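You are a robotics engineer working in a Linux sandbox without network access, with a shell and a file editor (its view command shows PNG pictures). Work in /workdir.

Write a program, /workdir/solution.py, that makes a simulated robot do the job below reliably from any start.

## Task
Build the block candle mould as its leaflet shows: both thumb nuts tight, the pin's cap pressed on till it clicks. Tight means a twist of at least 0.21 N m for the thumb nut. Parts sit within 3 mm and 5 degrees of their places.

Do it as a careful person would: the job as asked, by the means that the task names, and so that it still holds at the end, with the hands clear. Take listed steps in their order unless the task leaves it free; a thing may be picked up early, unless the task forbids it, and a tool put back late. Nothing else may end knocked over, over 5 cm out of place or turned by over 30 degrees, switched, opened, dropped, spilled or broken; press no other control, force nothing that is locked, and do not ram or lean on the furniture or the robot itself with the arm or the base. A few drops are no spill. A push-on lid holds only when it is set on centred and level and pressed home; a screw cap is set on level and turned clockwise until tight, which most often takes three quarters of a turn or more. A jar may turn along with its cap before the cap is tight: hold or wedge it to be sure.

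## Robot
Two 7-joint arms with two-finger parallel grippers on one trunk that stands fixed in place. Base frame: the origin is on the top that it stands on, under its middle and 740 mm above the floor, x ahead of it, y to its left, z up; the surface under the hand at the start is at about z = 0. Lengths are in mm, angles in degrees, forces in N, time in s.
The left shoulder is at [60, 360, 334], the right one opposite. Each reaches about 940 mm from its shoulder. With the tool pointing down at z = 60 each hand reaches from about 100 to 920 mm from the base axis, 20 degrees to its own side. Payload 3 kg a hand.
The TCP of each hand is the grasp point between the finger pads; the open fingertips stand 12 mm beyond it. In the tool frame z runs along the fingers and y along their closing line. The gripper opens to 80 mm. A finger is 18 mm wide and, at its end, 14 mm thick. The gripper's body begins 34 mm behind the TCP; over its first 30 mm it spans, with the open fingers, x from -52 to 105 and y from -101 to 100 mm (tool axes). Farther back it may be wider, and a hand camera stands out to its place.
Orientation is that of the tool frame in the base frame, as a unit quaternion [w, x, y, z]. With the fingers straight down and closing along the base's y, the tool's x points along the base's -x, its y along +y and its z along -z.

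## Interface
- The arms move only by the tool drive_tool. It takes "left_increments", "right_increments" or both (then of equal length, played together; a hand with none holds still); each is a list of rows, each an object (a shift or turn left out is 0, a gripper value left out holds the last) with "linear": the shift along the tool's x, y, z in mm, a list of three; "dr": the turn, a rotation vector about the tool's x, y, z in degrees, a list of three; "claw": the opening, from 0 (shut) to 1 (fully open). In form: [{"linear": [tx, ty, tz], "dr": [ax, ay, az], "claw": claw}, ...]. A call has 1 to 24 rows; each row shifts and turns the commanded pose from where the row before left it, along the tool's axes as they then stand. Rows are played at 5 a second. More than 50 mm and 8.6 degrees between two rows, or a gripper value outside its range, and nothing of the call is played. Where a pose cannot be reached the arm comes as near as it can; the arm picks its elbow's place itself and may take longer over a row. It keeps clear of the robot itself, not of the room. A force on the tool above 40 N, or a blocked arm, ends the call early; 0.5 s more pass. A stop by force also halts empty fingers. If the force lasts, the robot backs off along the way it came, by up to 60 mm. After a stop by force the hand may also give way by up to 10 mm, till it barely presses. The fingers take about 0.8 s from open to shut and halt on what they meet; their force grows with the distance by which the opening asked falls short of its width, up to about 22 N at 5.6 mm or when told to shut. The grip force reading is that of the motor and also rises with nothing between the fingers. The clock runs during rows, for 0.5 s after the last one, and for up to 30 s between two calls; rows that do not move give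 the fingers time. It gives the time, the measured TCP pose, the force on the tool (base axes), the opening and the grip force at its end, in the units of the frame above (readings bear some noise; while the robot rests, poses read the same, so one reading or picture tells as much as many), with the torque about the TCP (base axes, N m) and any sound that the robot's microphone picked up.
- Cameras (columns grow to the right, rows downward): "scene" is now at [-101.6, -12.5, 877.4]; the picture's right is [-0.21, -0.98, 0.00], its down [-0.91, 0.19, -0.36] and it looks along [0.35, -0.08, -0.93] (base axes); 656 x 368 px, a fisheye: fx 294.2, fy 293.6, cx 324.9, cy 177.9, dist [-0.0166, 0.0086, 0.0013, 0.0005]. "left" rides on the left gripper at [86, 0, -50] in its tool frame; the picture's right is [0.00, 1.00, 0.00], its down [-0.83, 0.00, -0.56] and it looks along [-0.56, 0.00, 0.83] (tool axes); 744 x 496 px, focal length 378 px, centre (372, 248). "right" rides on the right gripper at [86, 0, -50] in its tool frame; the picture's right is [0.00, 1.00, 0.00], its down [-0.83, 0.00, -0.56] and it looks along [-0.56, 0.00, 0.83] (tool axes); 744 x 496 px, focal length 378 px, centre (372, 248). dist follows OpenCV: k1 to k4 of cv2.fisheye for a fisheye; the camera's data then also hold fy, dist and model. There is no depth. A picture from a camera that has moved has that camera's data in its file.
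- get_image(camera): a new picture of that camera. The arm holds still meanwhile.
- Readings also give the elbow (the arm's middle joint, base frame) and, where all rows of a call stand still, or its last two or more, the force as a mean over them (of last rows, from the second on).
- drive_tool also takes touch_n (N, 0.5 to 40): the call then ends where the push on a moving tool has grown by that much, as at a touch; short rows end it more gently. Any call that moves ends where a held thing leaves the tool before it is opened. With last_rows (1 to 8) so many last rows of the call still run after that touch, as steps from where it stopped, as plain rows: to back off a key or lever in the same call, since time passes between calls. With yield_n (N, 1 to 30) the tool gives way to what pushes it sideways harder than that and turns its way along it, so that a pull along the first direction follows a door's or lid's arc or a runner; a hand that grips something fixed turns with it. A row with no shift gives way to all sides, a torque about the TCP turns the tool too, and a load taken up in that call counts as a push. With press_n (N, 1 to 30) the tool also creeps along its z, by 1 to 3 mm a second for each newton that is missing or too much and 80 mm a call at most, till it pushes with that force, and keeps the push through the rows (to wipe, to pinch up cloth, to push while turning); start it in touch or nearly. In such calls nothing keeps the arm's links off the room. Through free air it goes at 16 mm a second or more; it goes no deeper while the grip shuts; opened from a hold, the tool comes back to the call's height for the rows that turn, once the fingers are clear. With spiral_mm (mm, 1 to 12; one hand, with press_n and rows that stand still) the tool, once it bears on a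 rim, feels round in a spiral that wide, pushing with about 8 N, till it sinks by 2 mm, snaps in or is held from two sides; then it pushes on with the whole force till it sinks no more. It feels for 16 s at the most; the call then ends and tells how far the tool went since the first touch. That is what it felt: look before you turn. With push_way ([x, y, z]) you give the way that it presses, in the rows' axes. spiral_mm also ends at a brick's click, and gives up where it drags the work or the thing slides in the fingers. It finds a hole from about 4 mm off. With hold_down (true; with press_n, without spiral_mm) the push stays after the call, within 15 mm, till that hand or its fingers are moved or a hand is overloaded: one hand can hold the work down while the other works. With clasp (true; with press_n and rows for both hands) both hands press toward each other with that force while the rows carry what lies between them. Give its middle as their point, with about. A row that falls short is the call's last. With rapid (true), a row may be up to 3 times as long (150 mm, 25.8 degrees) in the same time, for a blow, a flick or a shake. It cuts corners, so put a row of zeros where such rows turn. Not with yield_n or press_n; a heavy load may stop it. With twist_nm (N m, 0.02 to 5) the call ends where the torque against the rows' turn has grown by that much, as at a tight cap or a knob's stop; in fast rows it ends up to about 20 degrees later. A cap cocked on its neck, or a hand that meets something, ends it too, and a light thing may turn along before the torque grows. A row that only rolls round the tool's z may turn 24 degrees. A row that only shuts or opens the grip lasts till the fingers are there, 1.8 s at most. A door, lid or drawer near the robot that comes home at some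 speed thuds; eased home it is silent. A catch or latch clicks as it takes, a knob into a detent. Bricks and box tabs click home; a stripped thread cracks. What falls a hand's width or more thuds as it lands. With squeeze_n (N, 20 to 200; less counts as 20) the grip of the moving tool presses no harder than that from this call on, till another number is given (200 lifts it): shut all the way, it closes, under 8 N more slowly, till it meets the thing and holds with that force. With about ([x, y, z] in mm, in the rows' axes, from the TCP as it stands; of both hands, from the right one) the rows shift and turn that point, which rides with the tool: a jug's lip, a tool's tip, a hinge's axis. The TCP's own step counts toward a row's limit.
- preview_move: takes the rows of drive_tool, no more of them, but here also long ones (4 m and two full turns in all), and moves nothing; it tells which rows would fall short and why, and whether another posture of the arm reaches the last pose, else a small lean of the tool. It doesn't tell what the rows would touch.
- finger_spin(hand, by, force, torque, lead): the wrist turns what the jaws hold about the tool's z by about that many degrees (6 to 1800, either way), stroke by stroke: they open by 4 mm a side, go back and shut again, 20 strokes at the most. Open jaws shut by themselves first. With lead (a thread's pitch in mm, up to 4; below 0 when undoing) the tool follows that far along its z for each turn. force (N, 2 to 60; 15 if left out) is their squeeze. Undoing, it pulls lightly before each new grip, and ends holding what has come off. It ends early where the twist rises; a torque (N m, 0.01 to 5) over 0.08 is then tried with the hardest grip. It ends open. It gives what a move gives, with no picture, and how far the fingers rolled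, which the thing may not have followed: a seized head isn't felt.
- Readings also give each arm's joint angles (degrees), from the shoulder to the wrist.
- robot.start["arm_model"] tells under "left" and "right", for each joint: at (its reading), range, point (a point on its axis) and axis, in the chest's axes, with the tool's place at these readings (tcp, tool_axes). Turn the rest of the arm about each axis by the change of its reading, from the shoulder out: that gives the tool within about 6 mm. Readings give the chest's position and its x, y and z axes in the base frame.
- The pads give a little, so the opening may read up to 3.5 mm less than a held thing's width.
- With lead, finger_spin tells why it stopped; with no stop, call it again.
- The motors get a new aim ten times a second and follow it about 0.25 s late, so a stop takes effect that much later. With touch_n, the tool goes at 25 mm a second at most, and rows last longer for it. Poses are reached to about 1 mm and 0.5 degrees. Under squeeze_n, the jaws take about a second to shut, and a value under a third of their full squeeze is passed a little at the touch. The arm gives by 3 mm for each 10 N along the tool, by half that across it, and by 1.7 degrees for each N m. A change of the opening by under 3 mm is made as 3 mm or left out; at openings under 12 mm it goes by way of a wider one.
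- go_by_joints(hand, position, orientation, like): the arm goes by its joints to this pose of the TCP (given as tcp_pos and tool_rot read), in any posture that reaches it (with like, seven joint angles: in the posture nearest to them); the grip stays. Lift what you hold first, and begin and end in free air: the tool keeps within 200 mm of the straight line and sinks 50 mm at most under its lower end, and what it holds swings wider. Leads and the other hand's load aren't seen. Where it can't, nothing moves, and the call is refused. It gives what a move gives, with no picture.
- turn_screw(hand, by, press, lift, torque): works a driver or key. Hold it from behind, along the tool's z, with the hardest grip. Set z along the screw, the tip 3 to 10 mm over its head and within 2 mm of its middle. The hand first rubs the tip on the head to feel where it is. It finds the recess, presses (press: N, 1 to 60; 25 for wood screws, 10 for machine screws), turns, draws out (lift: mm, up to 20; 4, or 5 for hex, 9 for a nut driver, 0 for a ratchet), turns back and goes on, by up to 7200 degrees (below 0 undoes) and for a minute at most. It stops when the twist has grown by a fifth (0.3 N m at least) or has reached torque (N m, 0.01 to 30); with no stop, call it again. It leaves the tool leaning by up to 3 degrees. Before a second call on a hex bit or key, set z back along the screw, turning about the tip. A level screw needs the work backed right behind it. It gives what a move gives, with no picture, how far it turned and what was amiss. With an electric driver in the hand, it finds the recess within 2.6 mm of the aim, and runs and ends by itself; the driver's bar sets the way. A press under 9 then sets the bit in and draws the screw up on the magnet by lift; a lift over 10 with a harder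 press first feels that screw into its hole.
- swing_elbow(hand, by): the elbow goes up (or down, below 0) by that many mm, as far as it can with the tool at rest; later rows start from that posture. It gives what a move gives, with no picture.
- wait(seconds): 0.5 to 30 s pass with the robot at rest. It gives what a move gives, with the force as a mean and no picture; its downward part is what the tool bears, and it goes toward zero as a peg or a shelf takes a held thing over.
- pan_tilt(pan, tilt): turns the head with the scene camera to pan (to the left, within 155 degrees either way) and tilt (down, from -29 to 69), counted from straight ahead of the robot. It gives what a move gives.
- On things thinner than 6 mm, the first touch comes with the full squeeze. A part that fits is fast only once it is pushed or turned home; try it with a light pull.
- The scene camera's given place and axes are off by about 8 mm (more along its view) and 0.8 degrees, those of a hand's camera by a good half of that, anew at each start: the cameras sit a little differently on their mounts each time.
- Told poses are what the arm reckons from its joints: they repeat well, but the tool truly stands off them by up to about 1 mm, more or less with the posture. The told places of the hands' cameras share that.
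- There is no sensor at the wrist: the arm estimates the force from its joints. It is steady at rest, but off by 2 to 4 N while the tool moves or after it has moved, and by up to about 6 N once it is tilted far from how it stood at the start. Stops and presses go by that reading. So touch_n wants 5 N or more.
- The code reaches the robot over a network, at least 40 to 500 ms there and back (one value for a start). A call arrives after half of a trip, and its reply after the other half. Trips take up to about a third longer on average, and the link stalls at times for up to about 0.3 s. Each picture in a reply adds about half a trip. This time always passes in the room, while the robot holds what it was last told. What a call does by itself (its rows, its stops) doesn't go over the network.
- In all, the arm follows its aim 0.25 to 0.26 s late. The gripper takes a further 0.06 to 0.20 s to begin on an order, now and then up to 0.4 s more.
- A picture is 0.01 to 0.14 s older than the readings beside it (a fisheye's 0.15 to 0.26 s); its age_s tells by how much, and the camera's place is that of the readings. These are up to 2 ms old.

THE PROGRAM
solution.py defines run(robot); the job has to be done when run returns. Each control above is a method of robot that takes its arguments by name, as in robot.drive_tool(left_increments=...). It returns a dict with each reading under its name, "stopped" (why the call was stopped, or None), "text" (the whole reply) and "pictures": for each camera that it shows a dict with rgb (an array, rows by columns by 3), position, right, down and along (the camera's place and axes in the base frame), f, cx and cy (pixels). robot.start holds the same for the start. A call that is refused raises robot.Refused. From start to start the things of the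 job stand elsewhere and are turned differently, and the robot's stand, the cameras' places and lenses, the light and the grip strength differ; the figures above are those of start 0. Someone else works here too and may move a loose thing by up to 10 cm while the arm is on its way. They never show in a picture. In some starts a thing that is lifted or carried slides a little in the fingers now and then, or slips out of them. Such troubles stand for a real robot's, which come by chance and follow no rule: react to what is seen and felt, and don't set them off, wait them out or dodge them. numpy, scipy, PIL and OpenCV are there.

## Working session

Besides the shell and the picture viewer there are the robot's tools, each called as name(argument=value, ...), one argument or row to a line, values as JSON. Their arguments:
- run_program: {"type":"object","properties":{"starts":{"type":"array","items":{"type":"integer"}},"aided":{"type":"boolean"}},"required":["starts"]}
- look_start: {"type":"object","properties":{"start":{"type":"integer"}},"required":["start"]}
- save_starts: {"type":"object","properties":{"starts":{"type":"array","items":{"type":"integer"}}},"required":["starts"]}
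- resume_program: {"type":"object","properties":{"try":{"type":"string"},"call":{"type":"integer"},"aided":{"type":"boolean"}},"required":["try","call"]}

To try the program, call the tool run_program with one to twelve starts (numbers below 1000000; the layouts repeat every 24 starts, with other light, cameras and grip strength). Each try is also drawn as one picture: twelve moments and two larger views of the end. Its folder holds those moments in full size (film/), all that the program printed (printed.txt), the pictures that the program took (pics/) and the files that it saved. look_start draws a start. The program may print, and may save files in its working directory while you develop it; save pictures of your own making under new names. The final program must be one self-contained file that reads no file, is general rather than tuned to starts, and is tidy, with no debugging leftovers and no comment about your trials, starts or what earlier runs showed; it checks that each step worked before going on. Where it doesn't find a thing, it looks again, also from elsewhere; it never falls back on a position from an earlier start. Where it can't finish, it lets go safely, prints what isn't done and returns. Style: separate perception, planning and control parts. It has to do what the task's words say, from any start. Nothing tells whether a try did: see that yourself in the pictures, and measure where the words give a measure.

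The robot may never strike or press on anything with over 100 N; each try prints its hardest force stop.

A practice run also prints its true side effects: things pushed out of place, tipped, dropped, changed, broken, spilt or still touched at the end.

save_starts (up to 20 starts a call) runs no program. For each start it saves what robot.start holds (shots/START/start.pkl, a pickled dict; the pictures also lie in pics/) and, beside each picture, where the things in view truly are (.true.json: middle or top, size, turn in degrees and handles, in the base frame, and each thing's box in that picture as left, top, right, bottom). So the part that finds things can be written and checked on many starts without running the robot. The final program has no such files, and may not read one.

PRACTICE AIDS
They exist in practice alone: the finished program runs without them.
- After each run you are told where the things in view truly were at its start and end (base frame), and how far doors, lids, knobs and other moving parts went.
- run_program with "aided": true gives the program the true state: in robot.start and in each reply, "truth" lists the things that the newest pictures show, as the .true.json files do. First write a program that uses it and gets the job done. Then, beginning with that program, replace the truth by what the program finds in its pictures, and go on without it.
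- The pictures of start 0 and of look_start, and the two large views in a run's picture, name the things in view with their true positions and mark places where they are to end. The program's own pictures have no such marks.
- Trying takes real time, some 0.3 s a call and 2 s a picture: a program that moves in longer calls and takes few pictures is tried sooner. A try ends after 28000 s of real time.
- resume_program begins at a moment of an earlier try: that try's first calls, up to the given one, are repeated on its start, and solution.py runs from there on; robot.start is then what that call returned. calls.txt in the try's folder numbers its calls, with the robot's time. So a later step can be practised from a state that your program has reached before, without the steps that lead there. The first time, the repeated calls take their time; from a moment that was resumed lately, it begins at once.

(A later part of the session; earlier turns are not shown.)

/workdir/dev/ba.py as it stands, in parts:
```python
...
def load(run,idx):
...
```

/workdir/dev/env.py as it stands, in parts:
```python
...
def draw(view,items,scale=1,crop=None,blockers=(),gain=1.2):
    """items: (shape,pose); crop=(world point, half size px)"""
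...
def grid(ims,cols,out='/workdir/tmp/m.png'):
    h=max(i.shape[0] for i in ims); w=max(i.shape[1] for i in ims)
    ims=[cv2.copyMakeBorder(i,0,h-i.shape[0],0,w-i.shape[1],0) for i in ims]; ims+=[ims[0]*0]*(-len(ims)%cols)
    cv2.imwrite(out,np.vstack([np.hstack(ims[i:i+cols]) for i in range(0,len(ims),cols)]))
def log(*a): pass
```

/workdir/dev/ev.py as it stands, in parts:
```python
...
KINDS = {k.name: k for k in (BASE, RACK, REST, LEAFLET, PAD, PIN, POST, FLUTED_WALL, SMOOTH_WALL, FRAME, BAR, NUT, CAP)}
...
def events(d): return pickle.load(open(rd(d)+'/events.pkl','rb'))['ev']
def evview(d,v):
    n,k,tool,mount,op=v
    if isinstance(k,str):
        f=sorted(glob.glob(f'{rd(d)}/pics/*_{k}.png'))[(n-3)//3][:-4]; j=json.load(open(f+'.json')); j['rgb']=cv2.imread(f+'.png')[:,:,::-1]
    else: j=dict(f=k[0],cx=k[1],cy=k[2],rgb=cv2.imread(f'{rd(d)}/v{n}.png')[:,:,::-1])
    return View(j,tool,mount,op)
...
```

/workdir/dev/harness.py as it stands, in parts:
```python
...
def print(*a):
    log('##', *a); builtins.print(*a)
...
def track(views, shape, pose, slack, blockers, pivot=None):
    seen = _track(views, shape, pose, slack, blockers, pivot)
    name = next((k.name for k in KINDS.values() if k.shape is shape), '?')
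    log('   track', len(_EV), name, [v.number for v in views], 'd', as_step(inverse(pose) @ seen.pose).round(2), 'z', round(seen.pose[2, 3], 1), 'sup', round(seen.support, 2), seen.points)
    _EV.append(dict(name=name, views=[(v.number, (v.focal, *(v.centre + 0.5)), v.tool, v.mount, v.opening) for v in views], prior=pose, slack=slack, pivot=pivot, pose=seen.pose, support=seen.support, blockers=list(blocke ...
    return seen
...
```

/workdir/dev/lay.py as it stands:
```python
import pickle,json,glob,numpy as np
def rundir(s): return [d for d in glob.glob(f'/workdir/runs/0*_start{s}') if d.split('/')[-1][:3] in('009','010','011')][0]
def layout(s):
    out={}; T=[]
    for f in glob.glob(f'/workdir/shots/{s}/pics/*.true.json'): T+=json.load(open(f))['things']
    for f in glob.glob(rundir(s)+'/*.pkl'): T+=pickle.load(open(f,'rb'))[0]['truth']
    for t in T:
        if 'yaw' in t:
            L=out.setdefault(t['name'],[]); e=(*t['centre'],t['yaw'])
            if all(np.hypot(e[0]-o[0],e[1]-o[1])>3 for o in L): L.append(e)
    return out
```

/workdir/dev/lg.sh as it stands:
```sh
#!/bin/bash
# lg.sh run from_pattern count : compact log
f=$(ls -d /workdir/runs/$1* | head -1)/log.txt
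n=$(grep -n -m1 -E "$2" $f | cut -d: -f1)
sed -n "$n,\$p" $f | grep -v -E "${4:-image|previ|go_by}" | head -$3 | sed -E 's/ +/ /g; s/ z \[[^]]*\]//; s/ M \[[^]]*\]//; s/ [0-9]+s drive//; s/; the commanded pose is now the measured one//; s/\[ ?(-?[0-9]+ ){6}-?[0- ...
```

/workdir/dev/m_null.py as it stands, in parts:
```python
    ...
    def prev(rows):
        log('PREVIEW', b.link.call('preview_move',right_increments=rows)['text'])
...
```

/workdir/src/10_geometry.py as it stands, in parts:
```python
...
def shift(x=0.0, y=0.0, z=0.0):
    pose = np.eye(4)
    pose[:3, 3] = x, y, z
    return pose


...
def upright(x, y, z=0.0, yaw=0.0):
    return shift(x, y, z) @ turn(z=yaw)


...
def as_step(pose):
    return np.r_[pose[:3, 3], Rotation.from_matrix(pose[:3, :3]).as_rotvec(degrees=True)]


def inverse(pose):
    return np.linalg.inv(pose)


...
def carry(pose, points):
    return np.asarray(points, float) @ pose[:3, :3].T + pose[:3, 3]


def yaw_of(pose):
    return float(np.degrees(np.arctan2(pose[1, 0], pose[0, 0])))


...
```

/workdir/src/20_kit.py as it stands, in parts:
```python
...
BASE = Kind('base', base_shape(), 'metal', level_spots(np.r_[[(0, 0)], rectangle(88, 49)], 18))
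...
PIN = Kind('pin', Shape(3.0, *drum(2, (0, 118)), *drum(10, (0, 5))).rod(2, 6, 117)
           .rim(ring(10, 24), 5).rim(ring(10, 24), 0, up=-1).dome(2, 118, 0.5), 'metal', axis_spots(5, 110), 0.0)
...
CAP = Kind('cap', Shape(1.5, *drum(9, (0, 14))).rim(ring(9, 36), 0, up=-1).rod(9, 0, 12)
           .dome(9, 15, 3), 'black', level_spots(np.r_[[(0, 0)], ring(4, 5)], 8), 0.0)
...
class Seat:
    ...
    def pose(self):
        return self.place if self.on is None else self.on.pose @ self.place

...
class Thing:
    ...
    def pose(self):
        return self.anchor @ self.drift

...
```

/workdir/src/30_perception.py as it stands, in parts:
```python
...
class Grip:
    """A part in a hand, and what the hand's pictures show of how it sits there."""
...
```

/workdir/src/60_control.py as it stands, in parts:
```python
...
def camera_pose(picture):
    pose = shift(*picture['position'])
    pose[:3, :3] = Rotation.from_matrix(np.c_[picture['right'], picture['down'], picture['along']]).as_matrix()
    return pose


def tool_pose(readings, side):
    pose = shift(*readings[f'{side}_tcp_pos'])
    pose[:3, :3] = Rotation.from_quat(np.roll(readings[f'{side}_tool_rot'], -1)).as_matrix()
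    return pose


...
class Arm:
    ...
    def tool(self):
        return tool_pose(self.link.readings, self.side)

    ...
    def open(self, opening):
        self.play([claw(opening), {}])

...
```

```bash
cd /workdir; python3 - <<'E'
import pickle
d=pickle.load(open('runs/032_start2/events.pkl','rb'))
last={}
for n,t in d['truth']:
    if n>828 and any(w in t['name'] for w in ('pin','bar')):
        v=(t['centre'],t['tilt'],t['foot_top_z'])
        if last.get(t['name'])!=v and t['centre'][2]<158: print(n,t['name'][-3:],*v,end=' | '); last[t['name']]=v
E
echo; dev/lg.sh 032 "^851 " 200 "image|previ|go_by|track" | awk '/p \[ ?3[0-9.]* -?[0-9.]* 1[4-6]/ || !/p \[/' | head -90
```

```text
829 pin [386.0, -113.0, 85.0] 0 [26.0, 144.0] | 829 bar [386.0, -113.0, 121.0] 0 [117.0, 125.0] | 831 cap [383.0, -109.0, 155.0] 1 [147.0, 163.0] | 832 cap [383.0, -110.0, 156.0] 1 [148.0, 163.0] | 833 cap [383.0, -110.0, 151.0] 1 [144.0, 159.0] | 834 cap [384.0, -110.0, 151.0] 1 [144.0, 159.0] | 877 cap [386.0, -110.0, 156.0] 1 [148.0, 163.0] | 878 cap [386.0, -110.0, 151.0] 1 [144.0, 159.0] | 901 cap [385.0, -110.0, 155.0] 1 [148.0, 163.0] | 902 cap [385.0, -110.0, 155.0] 1 [147.0, 163.0] | 903 cap [385.0, -110.0, 155.0] 1 [148.0, 163.0] | 904 cap [385.0, -110.0, 155.0] 1 [147.0, 163.0] | 905 cap [386.0, -110.0, 151.0] 1 [144.0, 159.0] | 906 cap [386.0, -111.0, 151.0] 1 [144.0, 159.0] | 928 cap [385.0, -112.0, 153.0] 1 [146.0, 161.0] | 929 cap [385.0, -113.0, 153.0] 1 [145.0, 160.0] | 930 cap [385.0, -112.0, 153.0] 1 [146.0, 161.0] | 931 cap [385.0, -112.0, 148.0] 1 [141.0, 156.0] | 932 pin [386.0, -113.0, 85.0] 1 [26.0, 144.0] | 932 cap [385.0, -112.0, 145.0] 1 [137.0, 152.0] | 933 pin [386.0, -113.0, 85.0] 0 [26.0, 144.0] | 934 cap [385.0, -113.0, 144.0] 1 [137.0, 152.0] | 936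 pin [385.0, -113.0, 85.0] 0 [26.0, 144.0] | 936 cap [385.0, -113.0, 145.0] 1 [137.0, 152.0] | 937 pin [386.0, -113.0, 85.0] 0 [26.0, 144.0] | 937 cap [386.0, -113.0, 145.0] 0 [137.0, 152.0] | 955 pin [386.0, -113.0, 85.0] 1 [26.0, 144.0] | 955 cap [387.0, -112.0, 144.0] 2 [136.0, 152.0] | 956 pin [386.0, -113.0, 85.0] 0 [26.0, 144.0] | 956 cap [386.0, -113.0, 145.0] 2 [137.0, 152.0] | 957 cap [386.0, -113.0, 144.0] 2 [137.0, 152.0] | 958 cap [386.0, -113.0, 144.0] 2 [136.0, 152.0] | 959 pin [386.0, -112.0, 85.0] 1 [25.0, 144.0] | 959 cap [387.0, -112.0, 144.0] 2 [136.0, 152.0] | 960 pin [387.0, -112.0, 84.0] 1 [25.0, 144.0] | 961 pin [387.0, -113.0, 84.0] 1 [25.0, 144.0] | 961 cap [387.0, -112.0, 143.0] 2 [135.0, 151.0] | 962 pin [386.0, -113.0, 85.0] 0 [26.0, 144.0] | 962 cap [387.0, -113.0, 143.0] 0 [136.0, 151.0] | 963 cap [386.0, -113.0, 144.0] 0 [136.0, 151.0] | 
854 l 3 p [ 385.8 -111.5 166.2] F [0.2 0.9 1.5] w 17.2 
## Trouble: the base is not seen where it should be.
MOVE cap left at [ 0. 0. 14.] lean 0 drop 0 cost 2.0 to [ 385.76 -112.58 137.01] base
875 l 3 p [ 386.1 -110.4 165.4] F [0.6 0.1 0.3] w 17.2 
 MOVED base [ 0.85 -0.95 -0.44 -0. -0.01 0.58]
877 l 4 p [ 385.8 -110.7 161.4] F [-0.9 0.1 1.6] w 17.2 
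878 l 3 p [ 385.8 -110.9 157.2] F [ 1.7 -1.5 3.9] w 17.2 
 probe short 1.1
879 l 3 {'touch_n': 7} p [ 385.6 -111.1 157.1] F [1.6 0.7 4.2] w 17.2 stopped in row 3 (left hand): the force on the tool changed by as much as was as
 down 5.5
## Trouble: the cap stopped 6 mm above its place.
MOVE cap left at [ 0. 0. 14.] lean 0 drop 0 cost 2.0 to [ 385.72 -112.59 136.67] base
899 l 3 p [ 385.8 -111.1 165.3] F [ 3.3 0.3 -1.4] w 17.2 
901 l 4 p [ 385.4 -111. 161.2] F [0.7 1.3 0.2] w 17.2 
902 l 5 p [ 385.4 -111. 160.7] F [ 1.1 -1.3 -0.6] w 17.2 
903 l 5 p [ 385.7 -110.5 161.1] F [ 0.1 0.2 -0.3] w 17.2 
904 l 5 p [ 385.7 -110.9 160.9] F [ 1.5 -1.1 1.5] w 17.2 
905 l 3 p [ 385.8 -111.1 157.2] F [ 2.1 -0.4 4.1] w 17.2 
 probe short 1.2
906 l 3 {'touch_n': 7} p [ 386.6 -111.4 157.1] F [1.1 0.4 3.5] w 17.2 stopped in row 3 (left hand): the force on the tool changed by as much as was as
 down 5.6
## Trouble: the cap stopped 6 mm above its place.
MOVE cap left at [ 0. 0. 14.] lean 0 drop 0 cost 2.0 to [ 386.01 -112.66 136.59] base
 SLID [ 1.32 -0.04 -0.41 0.02 -6.54 -0. ]
926 l 3 p [ 385.1 -113.3 164.9] F [0.8 1.9 1.2] w 17.2 
 SLID [-0.16 -0.03 -0.3 0. 5.78 -0. ]
 MOVED base [-0.04 -0.24 -1.42 -0. 0.01 -0.13]
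928 l 4 p [ 385.9 -112.6 159. ] F [-0.2 0.8 2.3] w 17.2 
929 l 5 p [ 385.4 -113.7 158.2] F [0.1 0.8 1.9] w 17.2 
930 l 5 p [ 385.4 -113.1 159.1] F [3.4 1.5 1.2] w 17.2 
931 l 3 p [ 385.3 -113.2 154.3] F [-0.9 0.2 -0.6] w 17.2 
 probe short 0.4
932 l 3 {'touch_n': 7} p [ 385.4 -113.3 150.4] F [1. 2. 2.4] w 17.2 stopped in row 3 (left hand): the force on the tool changed by as much as was aske
 down 1.0
933 l 1 p [ 385.5 -113.4 150.3] F [1. 1.9 3.5] w 17.2 
934 l 1 p [ 385.8 -113.6 150.1] F [0.3 2.5 6.2] w 17.2 
935 l 1 p [ 385.6 -113.8 150. ] F [0.6 2.2 8.3] w 17.2 
936 l 1 p [ 385.2 -113.6 150.2] F [1.4 1.5 5.2] w 17.2 
937 l 2 p [ 385. -113.2 149.6] F [-0.1 2.5 2.5] w 26.2 
 sits [-0.07 0.69 2.2 0.97 1.59 0. ]
=== checkpoint 14 call 942
ACCESS right 0 0.0
954 r 9 {'touch_n': 9} p [ 384. -111.4 165.7] F [-1.3 2.4 1. ] w 0.0  
955 r 3 p [ 385.2 -110.1 164. ] F [-1. 2.8 7.4] w 0.0 
956 r 2 p [ 384.4 -110.8 164.3] F [-0.2 2.8 4.3] w 0.0 
957 r 1 p [ 385.2 -110.7 164. ] F [-0.6 3.2 5.9] w 0.0 
958 r 1 p [ 384.8 -110.8 163.9] F [-0.8 2.9 7.8] w 0.0 
959 r 1 p [ 385.6 -109.7 163.9] F [-1. 2.9 9.9] w 0.0 
960 r 1 p [ 385.8 -109.7 163.6] F [-1. 2.8 14.3] w 0.0 
961 r 1 p [ 385.6 -110.1 162.7] F [-2.2 3.2 15.1] w 0.0 heard: snap
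962 r 2 p [ 385.3 -110.7 163.3] F [-0.5 2.8 5.5] w 0.0 
=== checkpoint t14 call 965
## FINISHED
cpu 152.252397421
```

```bash
cd /workdir; for d in runs/010_* runs/02[2389]* runs/03*; do echo $d $(stat -c %y $d/calls.txt | cut -c12-19) $(stat -c %y $d/solution.py | cut -c12-19) $(ls $d/pics | wc -l) $(ls -l --time-style=full-iso -tr $d/pics | awk 'NR==2{print substr($7,1,8)} END{print substr($7,1,8)}') $(tail -1 $d/calls.txt | cut -c1-40); done; grep -c . runs/032_start2/calls.txt; ls -l --time-style=full-iso runs/032_start2/v{476,6[0-9]*,9[0-9]*}.png 2>/dev/null | awk '{print $7,$9}' | head -5
```

```text
runs/010_start10 00:00:00 00:56:02 22 00:00:00 00:00:00 19 34.7 s pan_tilt
runs/010_start11 00:00:00 00:55:42 22 00:00:00 00:00:00 19 30.0 s pan_tilt
runs/010_start12 00:00:00 00:55:42 22 00:00:00 00:00:00 19 30.2 s pan_tilt
runs/010_start13 00:00:00 00:55:56 22 00:00:00 00:00:00 19 27.1 s pan_tilt
runs/010_start4 00:00:00 00:56:22 22 00:00:00 00:00:00 19 31.9 s pan_tilt
runs/010_start5 00:00:00 00:55:42 22 00:00:00 00:00:00 19 28.5 s pan_tilt
runs/010_start6 00:00:00 00:55:42 22 00:00:00 00:00:00 19 26.8 s pan_tilt
runs/010_start7 00:00:00 00:56:03 22 00:00:00 00:00:00 19 32.6 s pan_tilt
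runs/010_start8 00:00:00 00:56:19 22 00:00:00 00:00:00 19 35.0 s pan_tilt
runs/010_start9 00:00:00 00:56:02 22 00:00:00 00:00:00 19 28.3 s pan_tilt
runs/022_start2 00:00:00 02:36:05 38 00:00:00 00:00:00 430 736.7 s get_image
runs/023_start2 00:00:00 02:47:40 28 00:00:00 00:00:00 465 899.2 s get_image
runs/028_start2 00:00:00 03:14:26 18 00:00:00 00:00:00 531 1040.6 s drive_tool
runs/029_start2 00:00:00 03:19:39 6 00:00:00 00:00:00 188 44.0 s preview_move
runs/030_start2 00:00:00 03:53:54 58 00:00:00 00:00:00 807 1765.2 s get_image
runs/031_start2 00:00:00 04:22:11 144 00:00:00 00:00:00 1215 2687.6 s go_by_joints
runs/032_start2 00:00:00 05:09:04 142 00:00:00 00:00:00 967 1908.1 s go_by_joints
967
05:16:02.258774033 runs/032_start2/v601.png
05:16:04.806773919 runs/032_start2/v603.png
05:16:13.434773532 runs/032_start2/v609.png
05:16:16.610773389 runs/032_start2/v613.png
05:16:20.174773229 runs/032_start2/v615.png
```

```bash
cd /workdir; ls -l --time-style=full-iso runs/032_start2/v*.png | awk '{print substr($7,4,5),substr($9,18,3)}' | sort | awk 'NR%6==1' | tr '\n' ';'; for d in runs/010_*; do stat -c %y $d/film.png $d/printed.txt | cut -c12-19 | tr '\n' ' '; ls -l --time-style=full-iso $d/*.pkl | awk '{print substr($7,1,8)}' | sort | sed -n '1p;$p' | tr '\n' ' '; echo; done
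```

```text
09:10 477;16:04 603;16:38 627;23:14 735;24:41 771;24:59 789;26:22 820;27:22 844;28:12 865;29:09 889;30:12 916;31:13 942;00:00:00 00:56:02 00:56:07 00:56:29 
00:00:00 00:55:42 00:55:47 00:56:07 
00:00:00 00:55:42 00:55:46 00:56:06 
00:00:00 00:55:57 00:56:01 00:56:22 
00:00:00 00:56:22 00:56:28 00:56:45 
00:00:00 00:55:43 00:55:46 00:56:06 
00:00:00 00:55:42 00:55:45 00:56:05 
00:00:00 00:56:03 00:56:09 00:56:32 
00:00:00 00:56:19 00:56:23 00:56:44 
00:00:00 00:56:02 00:56:06 00:56:29 
```

```bash
cd /workdir; cat > tmp/t_pin.py <<'E'
import sys; sys.argv=['x']
exec(open('/workdir/dev/ev.py').read())
run='032_start2'; E=events(run)
def vw(i):
    e=E[i]; out=[]
    for v,fr in zip(e['views'],e['fronts']):
        w=evview(run,v); w.in_front=fr; w.number=v[0]; out.append(w)
    return out
groups=[]
for i,e in enumerate(E):
    if e['name']=='base' and i>60 and e['views'][-1][0]<930:
        if len(e['views'])==1:
            if not groups or groups[-1][0][0].number!=e['views'][0][0]: groups.append([vw(i),i])
        elif e['views'][-1][0]!=groups[-1][0][-1].number and e['views'][0][0]==groups[-1][0][-1].number: groups[-1][0].append(vw(i)[-1])
for vs,i in groups:
    e=E[i]; a=upright(385.7,-112.6,0,yaw_of(e['prior']))
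    pin=next(x for x in E[i:] if x['name']=='pin')
    for k in range(1,len(vs)+1):
        t=time.time()
        s=track(vs[:k],BASE.shape,a,np.array([1,1,1,.05,.05,.16]),e['blockers'])
        p=track(vs[:k],PIN.shape,s.pose@shift(z=26),np.array([.6,.6,.3,1.5,1.5,.01]),pin['blockers'])
        print([v.number for v in vs[:k]],s.pose[:3,3],round(s.support,2),s.points,'pin',p.pose[:3,3],carry(p.pose,[0,0,118]),round(p.support,2),p.points,round(time.time()-t,1))
E
OMP_NUM_THREADS=1 python3 tmp/t_pin.py
```

```text
[824] [ 385.65 -111.87   -0.81] 0.94 103 pin [ 385.91 -112.35   25.22] [ 385.56 -111.64  143.22] 0.83 47 0.3
[824, 826] [ 385.62 -111.53   -0.92] 0.68 193 pin [ 385.61 -112.47   25.17] [ 385.48 -112.06  143.17] 0.78 114 0.6
[824, 826, 828] [ 385.6  -112.46   -1.06] 0.87 195 pin [ 385.78 -112.93   25.  ] [ 385.34 -112.08  143.  ] 0.73 169 1.1
[824, 826, 828, 830] [ 385.57 -112.16   -0.74] 0.84 223 pin [ 385.76 -112.8    25.34] [ 385.36 -111.94  143.34] 0.74 215 1.4
[849] [ 384.53 -111.78   -1.74] 0.68 133 pin [ 384.83 -112.04   24.27] [ 386.71 -110.04  142.23] 0.68 34 0.3
[849, 851] [ 384.64 -111.73   -0.93] 0.62 190 pin [ 385.41 -112.24   25.11] [ 385.94 -111.54  143.11] 0.8 82 0.6
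[849, 851, 853] [ 384.95 -111.66   -0.65] 0.61 239 pin [ 385.52 -112.21   25.42] [ 385.94 -111.49  143.42] 0.8 122 1.0
[849, 851, 853, 855] [ 385.23 -111.69   -0.46] 0.67 279 pin [ 385.61 -112.2    25.59] [ 386.03 -111.38  143.58] 0.77 156 1.3
[870] [ 384.48 -111.78   -1.57] 0.64 126 pin [ 384.79 -111.98   24.44] [ 386.13 -111.65  142.43] 0.64 36 0.3
[870, 872] [ 385.21 -111.48   -0.49] 0.73 206 pin [ 385.71 -111.95   25.55] [ 386.04 -111.25  143.55] 0.82 83 0.6
[870, 872, 874] [ 385.25 -111.65   -0.43] 0.68 226 pin [ 385.71 -112.03   25.61] [ 386.03 -111.23  143.61] 0.82 125 1.0
[870, 872, 874, 876] [ 385.23 -111.68   -0.55] 0.73 249 pin [ 385.7  -112.06   25.5 ] [ 385.98 -111.27  143.5 ] 0.85 155 1.7
[894] [ 383.95 -111.74   -1.96] 0.65 143 pin [ 384.37 -111.98   24.05] [ 386.71 -110.    142.01] 0.52 44 0.3
[894, 896] [ 385.01 -111.75   -1.78] 0.59 199 pin [ 385.53 -112.3    24.26] [ 385.79 -111.74  142.26] 0.71 105 0.6
[894, 896, 898] [ 385.37 -111.77   -1.02] 0.78 239 pin [ 385.61 -112.14   25.02] [ 385.78 -111.57  143.02] 0.73 154 1.3
[894, 896, 898, 900] [ 385.33 -111.8    -1.05] 0.76 276 pin [ 385.59 -112.17   24.96] [ 385.75 -111.51  142.96] 0.71 192 2.0
[921] [ 385.75 -111.64   -0.33] 0.77 65 pin [ 385.74 -111.56   25.66] [ 385.56 -109.26  143.64] 0.7 23 0.3
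[921, 923] [ 385.66 -111.93   -0.62] 0.8 123 pin [ 385.71 -111.91   25.39] [ 385.61 -111.39  143.39] 0.74 47 0.6
[921, 923, 925] [ 385.55 -111.88   -0.82] 0.81 187 pin [ 385.49 -111.83   25.17] [ 385.54 -111.54  143.17] 0.79 71 1.3
[921, 923, 925, 927] [ 385.54 -111.92   -1.01] 0.79 255 pin [ 385.58 -111.92   25.  ] [ 385.57 -111.65  143.  ] 0.75 88 2.1
```

```bash
cd /workdir; dev/lg.sh 032 "^80[6-9] " 14; cat > tmp/t_cap2.py <<'E'
import sys; sys.argv=['x']
exec(open('/workdir/dev/ev.py').read())
run='032_start2'; E=events(run)
vs={}
for e in E[48:58]:
    if e['name']=='cap':
        for v,fr in zip(e['views'],e['fronts']):
            w=evview(run,v); w.in_front=fr; vs[v[0]]=w
        last=e
vs=[vs[k] for k in sorted(vs)]
a=last['prior']; print(a[:3,3],last['pose'][:3,3])
for k in range(1,len(vs)+1):
    s=track(vs[:k],CAP.shape,a,np.array([1,1,1,.05,.05,.01]),last['blockers']); print(k,s.pose[:3,3],s.support,s.points)
e=E[58]; print('prior in tool',as_step(inverse(e['pivot'])@e['prior']))
new=inverse(e['pivot'])@e['prior']@inverse(last['pose'])@s.pose
print('new prior',as_step(new))
for i in (58,60,66,72,77):
    e=E[i]; v=evview(run,e['views'][0])
    for sl in (Grip.FIRM,(0.5,0.6,0.4,0.5,0.3,0.5)):
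        r=track([v],CAP.shape,v.tool@new,np.array(sl),(),v.tool); print(i,(inverse(v.tool)@r.pose)[:3,3],round(r.support,2),r.points,end=' | ')
    print()
E
OMP_NUM_THREADS=1 python3 tmp/t_cap2.py
```

```text
806 l 2 p [ 230.4 -211.6 329.9] F [0.1 0.2 1.4] w 34.3 
808 l 1 p [ 204.6 -125.7 329.9] F [-0.3 1.4 -0.2] w 34.3 
 track 53 cap [810] d [ 0. 0. 0. -0. 0. -0.] z 0.1 sup 0.0 0
 track 54 cap [810] d [ 0. 0. 0. -0. 0. -0.] z 0.1 sup 0.0 0
811 l 22 p [ 204.7 -125.3 79.7] F [ 0.4 -0.1 1.3] w 34.3  
 track 55 cap [810, 812] d [ 0.8 1.09 -0.05 -0. 0. 0. ] z 0.1 sup 1.0 17
813 l 10 p [ 230.2 -212.1 39.3] F [ 0.9 0.6 -0.4] w 34.3  
 track 56 cap [812, 814] d [ 0.37 0.73 -0.6 0. 0. 0. ] z -0.5 sup 0.65 69
 track 57 cap [812, 814] d [ 0.32 0.78 -1.07 0. 0. 0. ] z -0.9 sup 1.0 69
 MOVED cap [ 0.32 0.78 -1.07 0. 0. 0. ]
815 l 8 {'touch_n': 9} p [ 230.9 -210.8 13.3] F [ 0.9 -0.4 2.5] w 34.3  
816 l 2 p [ 230.9 -210.8 13.3] F [ 1. -0.4 2.6] w 17.2 
 gripped 17.2
817 l 6 p [ 231.4 -210.9 39.4] F [0.3 0.3 0.6] w 17.2 
[ 230.41 -211.87    0.13] [ 230.72 -211.09   -0.94]
1 [ 230.41 -211.87    0.13] 0.0 0
2 [ 231.07 -210.86   -0.35] 1.0 17
3 [ 230.7  -211.1    -0.97] 1.0 69
prior in tool [  0.04   0.38  14.24 166.39 -68.36   0.36]
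new prior [  0.03   0.4   14.27 166.39 -68.36   0.36]
58 [ 0.11 -0.71 14.42] 0.25 28 | 58 [ 0.79  0.25 14.84] 0.79 28 | 
60 [ 0.15  0.97 14.44] 0.14 28 | 60 [ 0.66  0.26 15.04] 0.82 28 | 
66 [ 0.27  0.65 14.6 ] 0.31 29 | 66 [ 0.65  0.26 15.02] 0.93 28 | 
72 [ 0.2   0.88 14.53] 0.11 28 | 72 [ 0.84  0.29 14.84] 0.93 28 | 
77 [ 0.28  0.01 14.65] 0.07 28 | 77 [ 0.89  0.3  14.82] 0.96 28 | 
```

```bash
cd /workdir; cat > tmp/t_ih.py <<'E'
import sys; sys.argv=['x']
exec(open('/workdir/dev/ev.py').read())
for run in ('020_start2','021_start2','022_start2','028_start2','031_start2','032_start2'):
    E=events(run); prev=None
    for i,e in enumerate(E):
        inhand=e['pivot'] is not None and np.allclose(e['pivot'],e['views'][-1][2])
        if inhand and prev is not None and prev['name']==e['name'] and not prev['ih'] and e['name']!='pad':
            v=evview(run,e['views'][-1]); sh=KINDS[e['name']].shape
            r=track([v],sh,e['prior'],np.array((0.7,0.6,0.7,0.3,0.1,0.3)),(),v.tool)
            c=sh.corners.mean(0) if e['name'] in('cap','nut') else carry(inverse(e['prior'])@v.tool,[0,0,0])
            print(run[:3],i,e['name'],carry(inverse(v.tool)@r.pose,c)-carry(inverse(v.tool)@e['prior'],c),round(r.support,2),r.points)
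        e['ih']=inhand; prev=e
E
OMP_NUM_THREADS=1 python3 tmp/t_ih.py
```

```text
022 3 frame [ 0.02  0.2  -0.46] 0.55 179
022 21 bar [-0.32 -0.97 -0.32] 0.85 93
028 3 cap [-0.27 -0.2  -0.93] 1.0 26
031 52 nut [ 0.11 -0.31 -0.29] 0.96 47
031 101 cap [0.59 0.59 0.97] 0.86 28
032 13 nut [ 0.15 -0.32 -0.41] 0.85 47
032 58 cap [ 0.76 -0.12  0.6 ] 0.79 28
```

```bash
cd /workdir; python3 - <<'E'
import pickle,numpy as np
for run,lo,hi,ev in (('032',808,834,(58,77)),('031',1120,1147,(101,118))):
    d=pickle.load(open(f'runs/{run}_start2/events.pkl','rb'))
    for n,t in d['truth']:
        if lo<n<hi and 'cap' in t['name']: print(n,t['centre'],t['yaw'],t['tilt'],t['foot_top_z'][0],end=' | ')
    print('\n',[d['ev'][i]['pivot'][:3,0].round(2) for i in ev])
E
```

```text
809 [231.0, -212.0, 8.0] -80.0 0 0.0 | 812 [231.0, -212.0, 8.0] -80.0 0 0.0 | 813 [231.0, -212.0, 8.0] -80.0 0 0.0 | 814 [231.0, -212.0, 8.0] -80.0 0 0.0 | 815 [231.0, -212.0, 8.0] -80.0 0 0.0 | 816 [231.0, -212.0, 8.0] -80.0 0 0.0 | 817 [232.0, -212.0, 34.0] -80.0 0 26.0 | 818 [205.0, -126.0, 73.0] -80.0 0 66.0 | 819 [204.0, -126.0, 324.0] -80.0 0 316.0 | 820 [204.0, -126.0, 324.0] -80.0 0 316.0 | 821 [384.0, -113.0, 325.0] 79.0 3 317.0 | 822 [384.0, -113.0, 324.0] 79.0 3 316.0 | 823 [384.0, -113.0, 324.0] 79.0 3 316.0 | 824 [384.0, -113.0, 324.0] 79.0 3 316.0 | 825 [383.0, -113.0, 209.0] 79.0 3 201.0 | 826 [383.0, -113.0, 209.0] 79.0 3 201.0 | 827 [384.0, -111.0, 169.0] 79.0 2 161.0 | 828 [384.0, -111.0, 169.0] 79.0 2 161.0 | 829 [384.0, -111.0, 161.0] 79.0 1 153.0 | 830 [384.0, -111.0, 161.0] 79.0 1 153.0 | 831 [383.0, -109.0, 155.0] 79.0 1 147.0 | 832 [383.0, -110.0, 156.0] 79.0 1 148.0 | 833 [383.0, -110.0, 151.0] 79.0 1 144.0 | 
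 [array([ 0.71, -0.71, -0.  ]), array([-0.41,  0.91, -0.01])]
1121 [231.0, -212.0, 8.0] -80.0 0 0.0 | 1124 [231.0, -212.0, 8.0] -80.0 0 0.0 | 1125 [231.0, -212.0, 8.0] -80.0 0 0.0 | 1126 [231.0, -212.0, 8.0] -80.0 0 0.0 | 1127 [231.0, -212.0, 8.0] -80.0 0 0.0 | 1128 [230.0, -212.0, 8.0] -80.0 0 0.0 | 1129 [231.0, -212.0, 32.0] -80.0 0 24.0 | 1130 [205.0, -126.0, 72.0] -80.0 0 65.0 | 1131 [206.0, -126.0, 323.0] -80.0 0 316.0 | 1132 [206.0, -126.0, 323.0] -80.0 0 315.0 | 1133 [383.0, -114.0, 323.0] 99.0 1 315.0 | 1134 [383.0, -114.0, 323.0] 99.0 1 315.0 | 1135 [383.0, -114.0, 323.0] 99.0 1 315.0 | 1136 [383.0, -114.0, 323.0] 99.0 1 315.0 | 1137 [384.0, -114.0, 210.0] 99.0 1 202.0 | 1138 [384.0, -114.0, 210.0] 99.0 1 202.0 | 1139 [382.0, -113.0, 169.0] 99.0 2 161.0 | 1140 [382.0, -113.0, 169.0] 99.0 2 161.0 | 1141 [383.0, -114.0, 159.0] 99.0 1 152.0 | 1142 [383.0, -114.0, 159.0] 99.0 1 152.0 | 1143 [383.0, -114.0, 155.0] 98.0 2 147.0 | 1144 [382.0, -113.0, 155.0] 99.0 1 147.0 | 1145 [382.0, -114.0, 155.0] 99.0 1 147.0 | 1146 [383.0, -114.0, 151.0] 99.0 1 144.0 | 
 [array([ 0.71, -0.7 ,  0.  ]), array([-0.69,  0.72,  0.02])]
```

```bash
cd /workdir; cat > tmp/t_cap3.py <<'E'
import sys; sys.argv=['x']
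exec(open('/workdir/dev/ev.py').read())
run='032_start2'; E=events(run)
e=E[57]; v=evview(run,e['views'][-1]); ims=[draw(v,[(CAP.shape,e['pose'])],4,(carry(e['pose'],[0,0,7]),65))]
print(as_step(inverse(v.tool)@e['pose']), as_step(v.tool))
for i in (58,77):
    f=E[i]; w=evview(run,f['views'][-1]); p=w.tool@inverse(E[58]['pivot'])@E[58]['prior']
    ims.append(draw(w,[(CAP.shape,p),(CAP.shape,w.tool@shift(.8,0,.6)@inverse(w.tool)@p)],4,(carry(p,[0,0,7]),65),gain=2))
grid(ims,3)
E
OMP_NUM_THREADS=1 python3 tmp/t_cap3.py; grep -E "^81[3-6] " runs/032_start2/log.txt | cut -c1-150
```

```text
[   1.42   -0.92   40.42 -166.2    69.02    0.22] [ 229.17 -210.75   39.48  166.21  -69.02   -0.23]
813 1631s drive l 10  p [ 230.2 -212.1   39.3] z [-0.  0.] F [ 0.9  0.6 -0.4] M [-0.1   0.19  0.03] w 34.3 [  71   36    2  115   -2   29 -150]  
814 image left
815 1634s drive l 8 {'touch_n': 9} p [ 230.9 -210.8   13.3] z [0. 0.] F [ 0.9 -0.4  2.5] M [-0.17  0.1  -0.17] w 34.3 [  72   39    1  115   -2   26 -
816 1635s drive l 2  p [ 230.9 -210.8   13.3] z [0. 0.] F [ 1.  -0.4  2.6] M [-0.18  0.12 -0.17] w 17.2   
```

View /workdir/tmp/m.png

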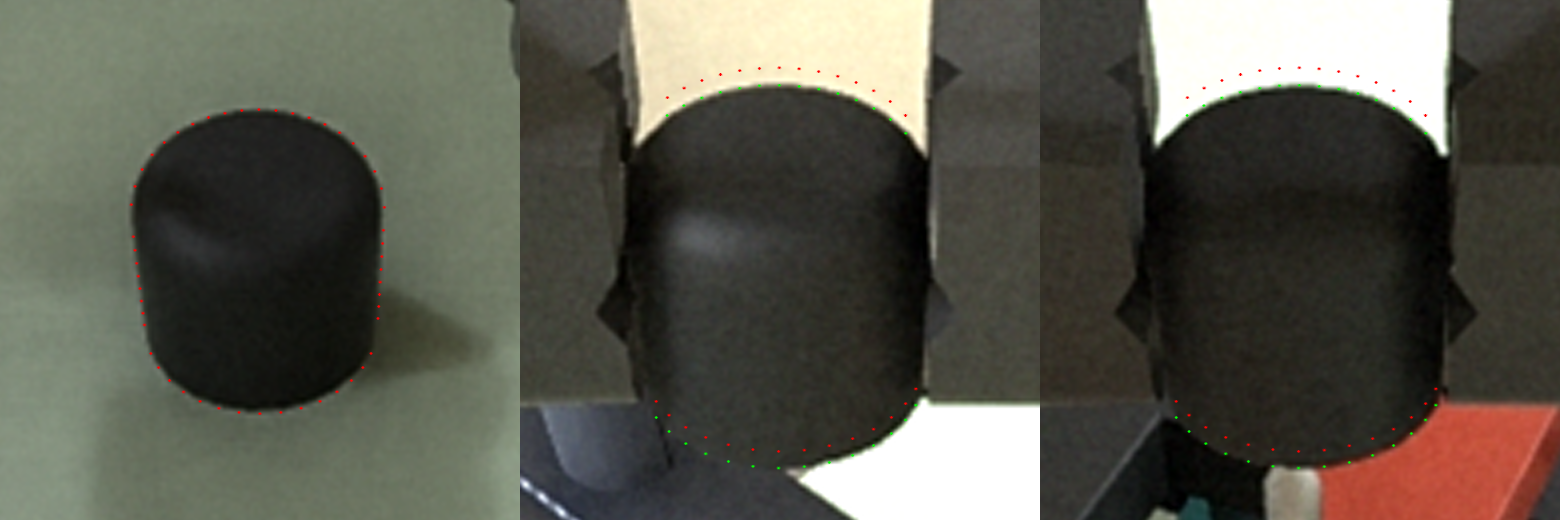

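```bash
cd /workdir; python3 - <<'E'
exec(open('/workdir/dev/env.py').read())
st=pickle.load(open('runs/030_start2/cp_12.pkl','rb'))['start']
for s in ('left','right'): print(s,as_step(inverse(tool_pose(st,s))@camera_pose(st['pictures'][s])), st['clock'],st[s+'_tcp_pos'],st[s+'_tool_rot'])
for f in sorted(glob.glob('shots/*/start.pkl'))[:5]:
    st=pickle.load(open(f,'rb'))
    print(f,[as_step(inverse(tool_pose(st,s))@camera_pose(st['pictures'][s])) for s in ('left','right')])
E=pickle.load(open('runs/032_start2/events.pkl','rb'))['ev']
import re
L=open('runs/032_start2/log.txt').read().split('\n'); last={}; pos={}
for l in L:
    m=re.match(r'(\d+) \d+s \w+ (\w) .*? p \[([^\]]*)\]',l)
    if m: last[m[2]]=np.array(m[3].split(),float)
    m=re.match(r'(\d+) image (\w)',l)
    if m: pos[int(m[1])]=(m[2],last[m[2]])
seen=set()
for e in E:
    n,_,tool,_,_=e['views'][-1]
    if n not in seen and len(seen)<34:
        seen.add(n); print(n,pos[n][0],((tool[:3,3]-pos[n][1])@tool[:3,:3]).round(1),end=';')
E
```

```text
left [ 87.     0.57 -50.   -26.78 -26.88  87.02] 0.0 [578.9, 163.9, 337.5] [0.0, -0.001, 1.0, 0.001]
right [ 86.2   -0.33 -51.2  -26.82 -26.85  86.99] 0.0 [457.3, -323.5, 350.1] [0.0, -0.001, 1.0, 0.0]
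shots/0/start.pkl [array([ 86.4 ,  -1.1 , -50.4 , -26.79, -26.79,  87.1 ]), array([ 85.7 ,  -0.2 , -51.3 , -26.76, -26.77,  87.11])]
shots/1/start.pkl [array([ 85.6 ,   0.17, -50.  , -26.95, -26.8 ,  87.15]), array([ 86.5 ,   0.47, -51.3 , -26.96, -26.84,  87.11])]
shots/10/start.pkl [array([ 87.7 ,  -0.7 , -49.8 , -26.84, -26.63,  86.96]), array([ 85.8 ,  -0.1 , -51.3 , -26.78, -26.68,  87.01])]
shots/11/start.pkl [array([ 87.  ,   0.77, -50.2 , -26.84, -26.8 ,  87.05]), array([ 86.9 ,  -0.4 , -51.4 , -26.81, -26.73,  87.06])]
shots/12/start.pkl [array([ 86.5 ,   1.27, -50.5 , -26.94, -26.79,  87.07]), array([ 86.6 ,  -0.3 , -51.3 , -26.94, -26.71,  87.  ])]
477 r [0.2 0.8 0. ];479 r [ 0.3  0.7 -0.1];481 r [0.5 0.7 0.2];591 r [0.2 0.7 0.3];599 r [-0.9  0.5  0.5];601 r [-0.5  0.3  0.4];603 r [-0.7  0.5  0.5];609 r [-0.8  0.2  1.1];613 r [-0.7  0.5  0.2];615 r [-0.5  0.6  0.5];617 r [-0.5  1.1  0.1];619 r [-0.4  0.6  0.3];627 r [-0.6  0.5  0.3];634 r [0.5 0.  0.2];636 r [0.3 0.3 0.1];638 r [ 0.5 -0.   0. ];731 r [0.3 0.1 0.1];738 r [ 0.5  0.1 -0.1];743 r [ 0.4 -0.1 -0.2];745 r [0.3 0.2 0.2];747 r [0.3 0.1 0.2];765 r [ 0.1 -0.2  0.1];771 l [-0.2 -1.   0.2];774 l [ 0.  -0.5 -0.3];777 l [-0.2  0.1 -0.3];780 l [-0.5 -0.2 -0.1];783 l [-0.9  0.1 -0.4];786 l [-1.  -1.2 -0.6];789 l [-0.8 -1.3 -0.5];792 l [-1.2 -0.9 -0.8];796 l [-0.5 -0.8 -0.3];810 l [-1.5 -0.1 -0.4];812 l [-1.8 -0.1 -0.1];814 l [-1.7 -0.2 -0.2];
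```

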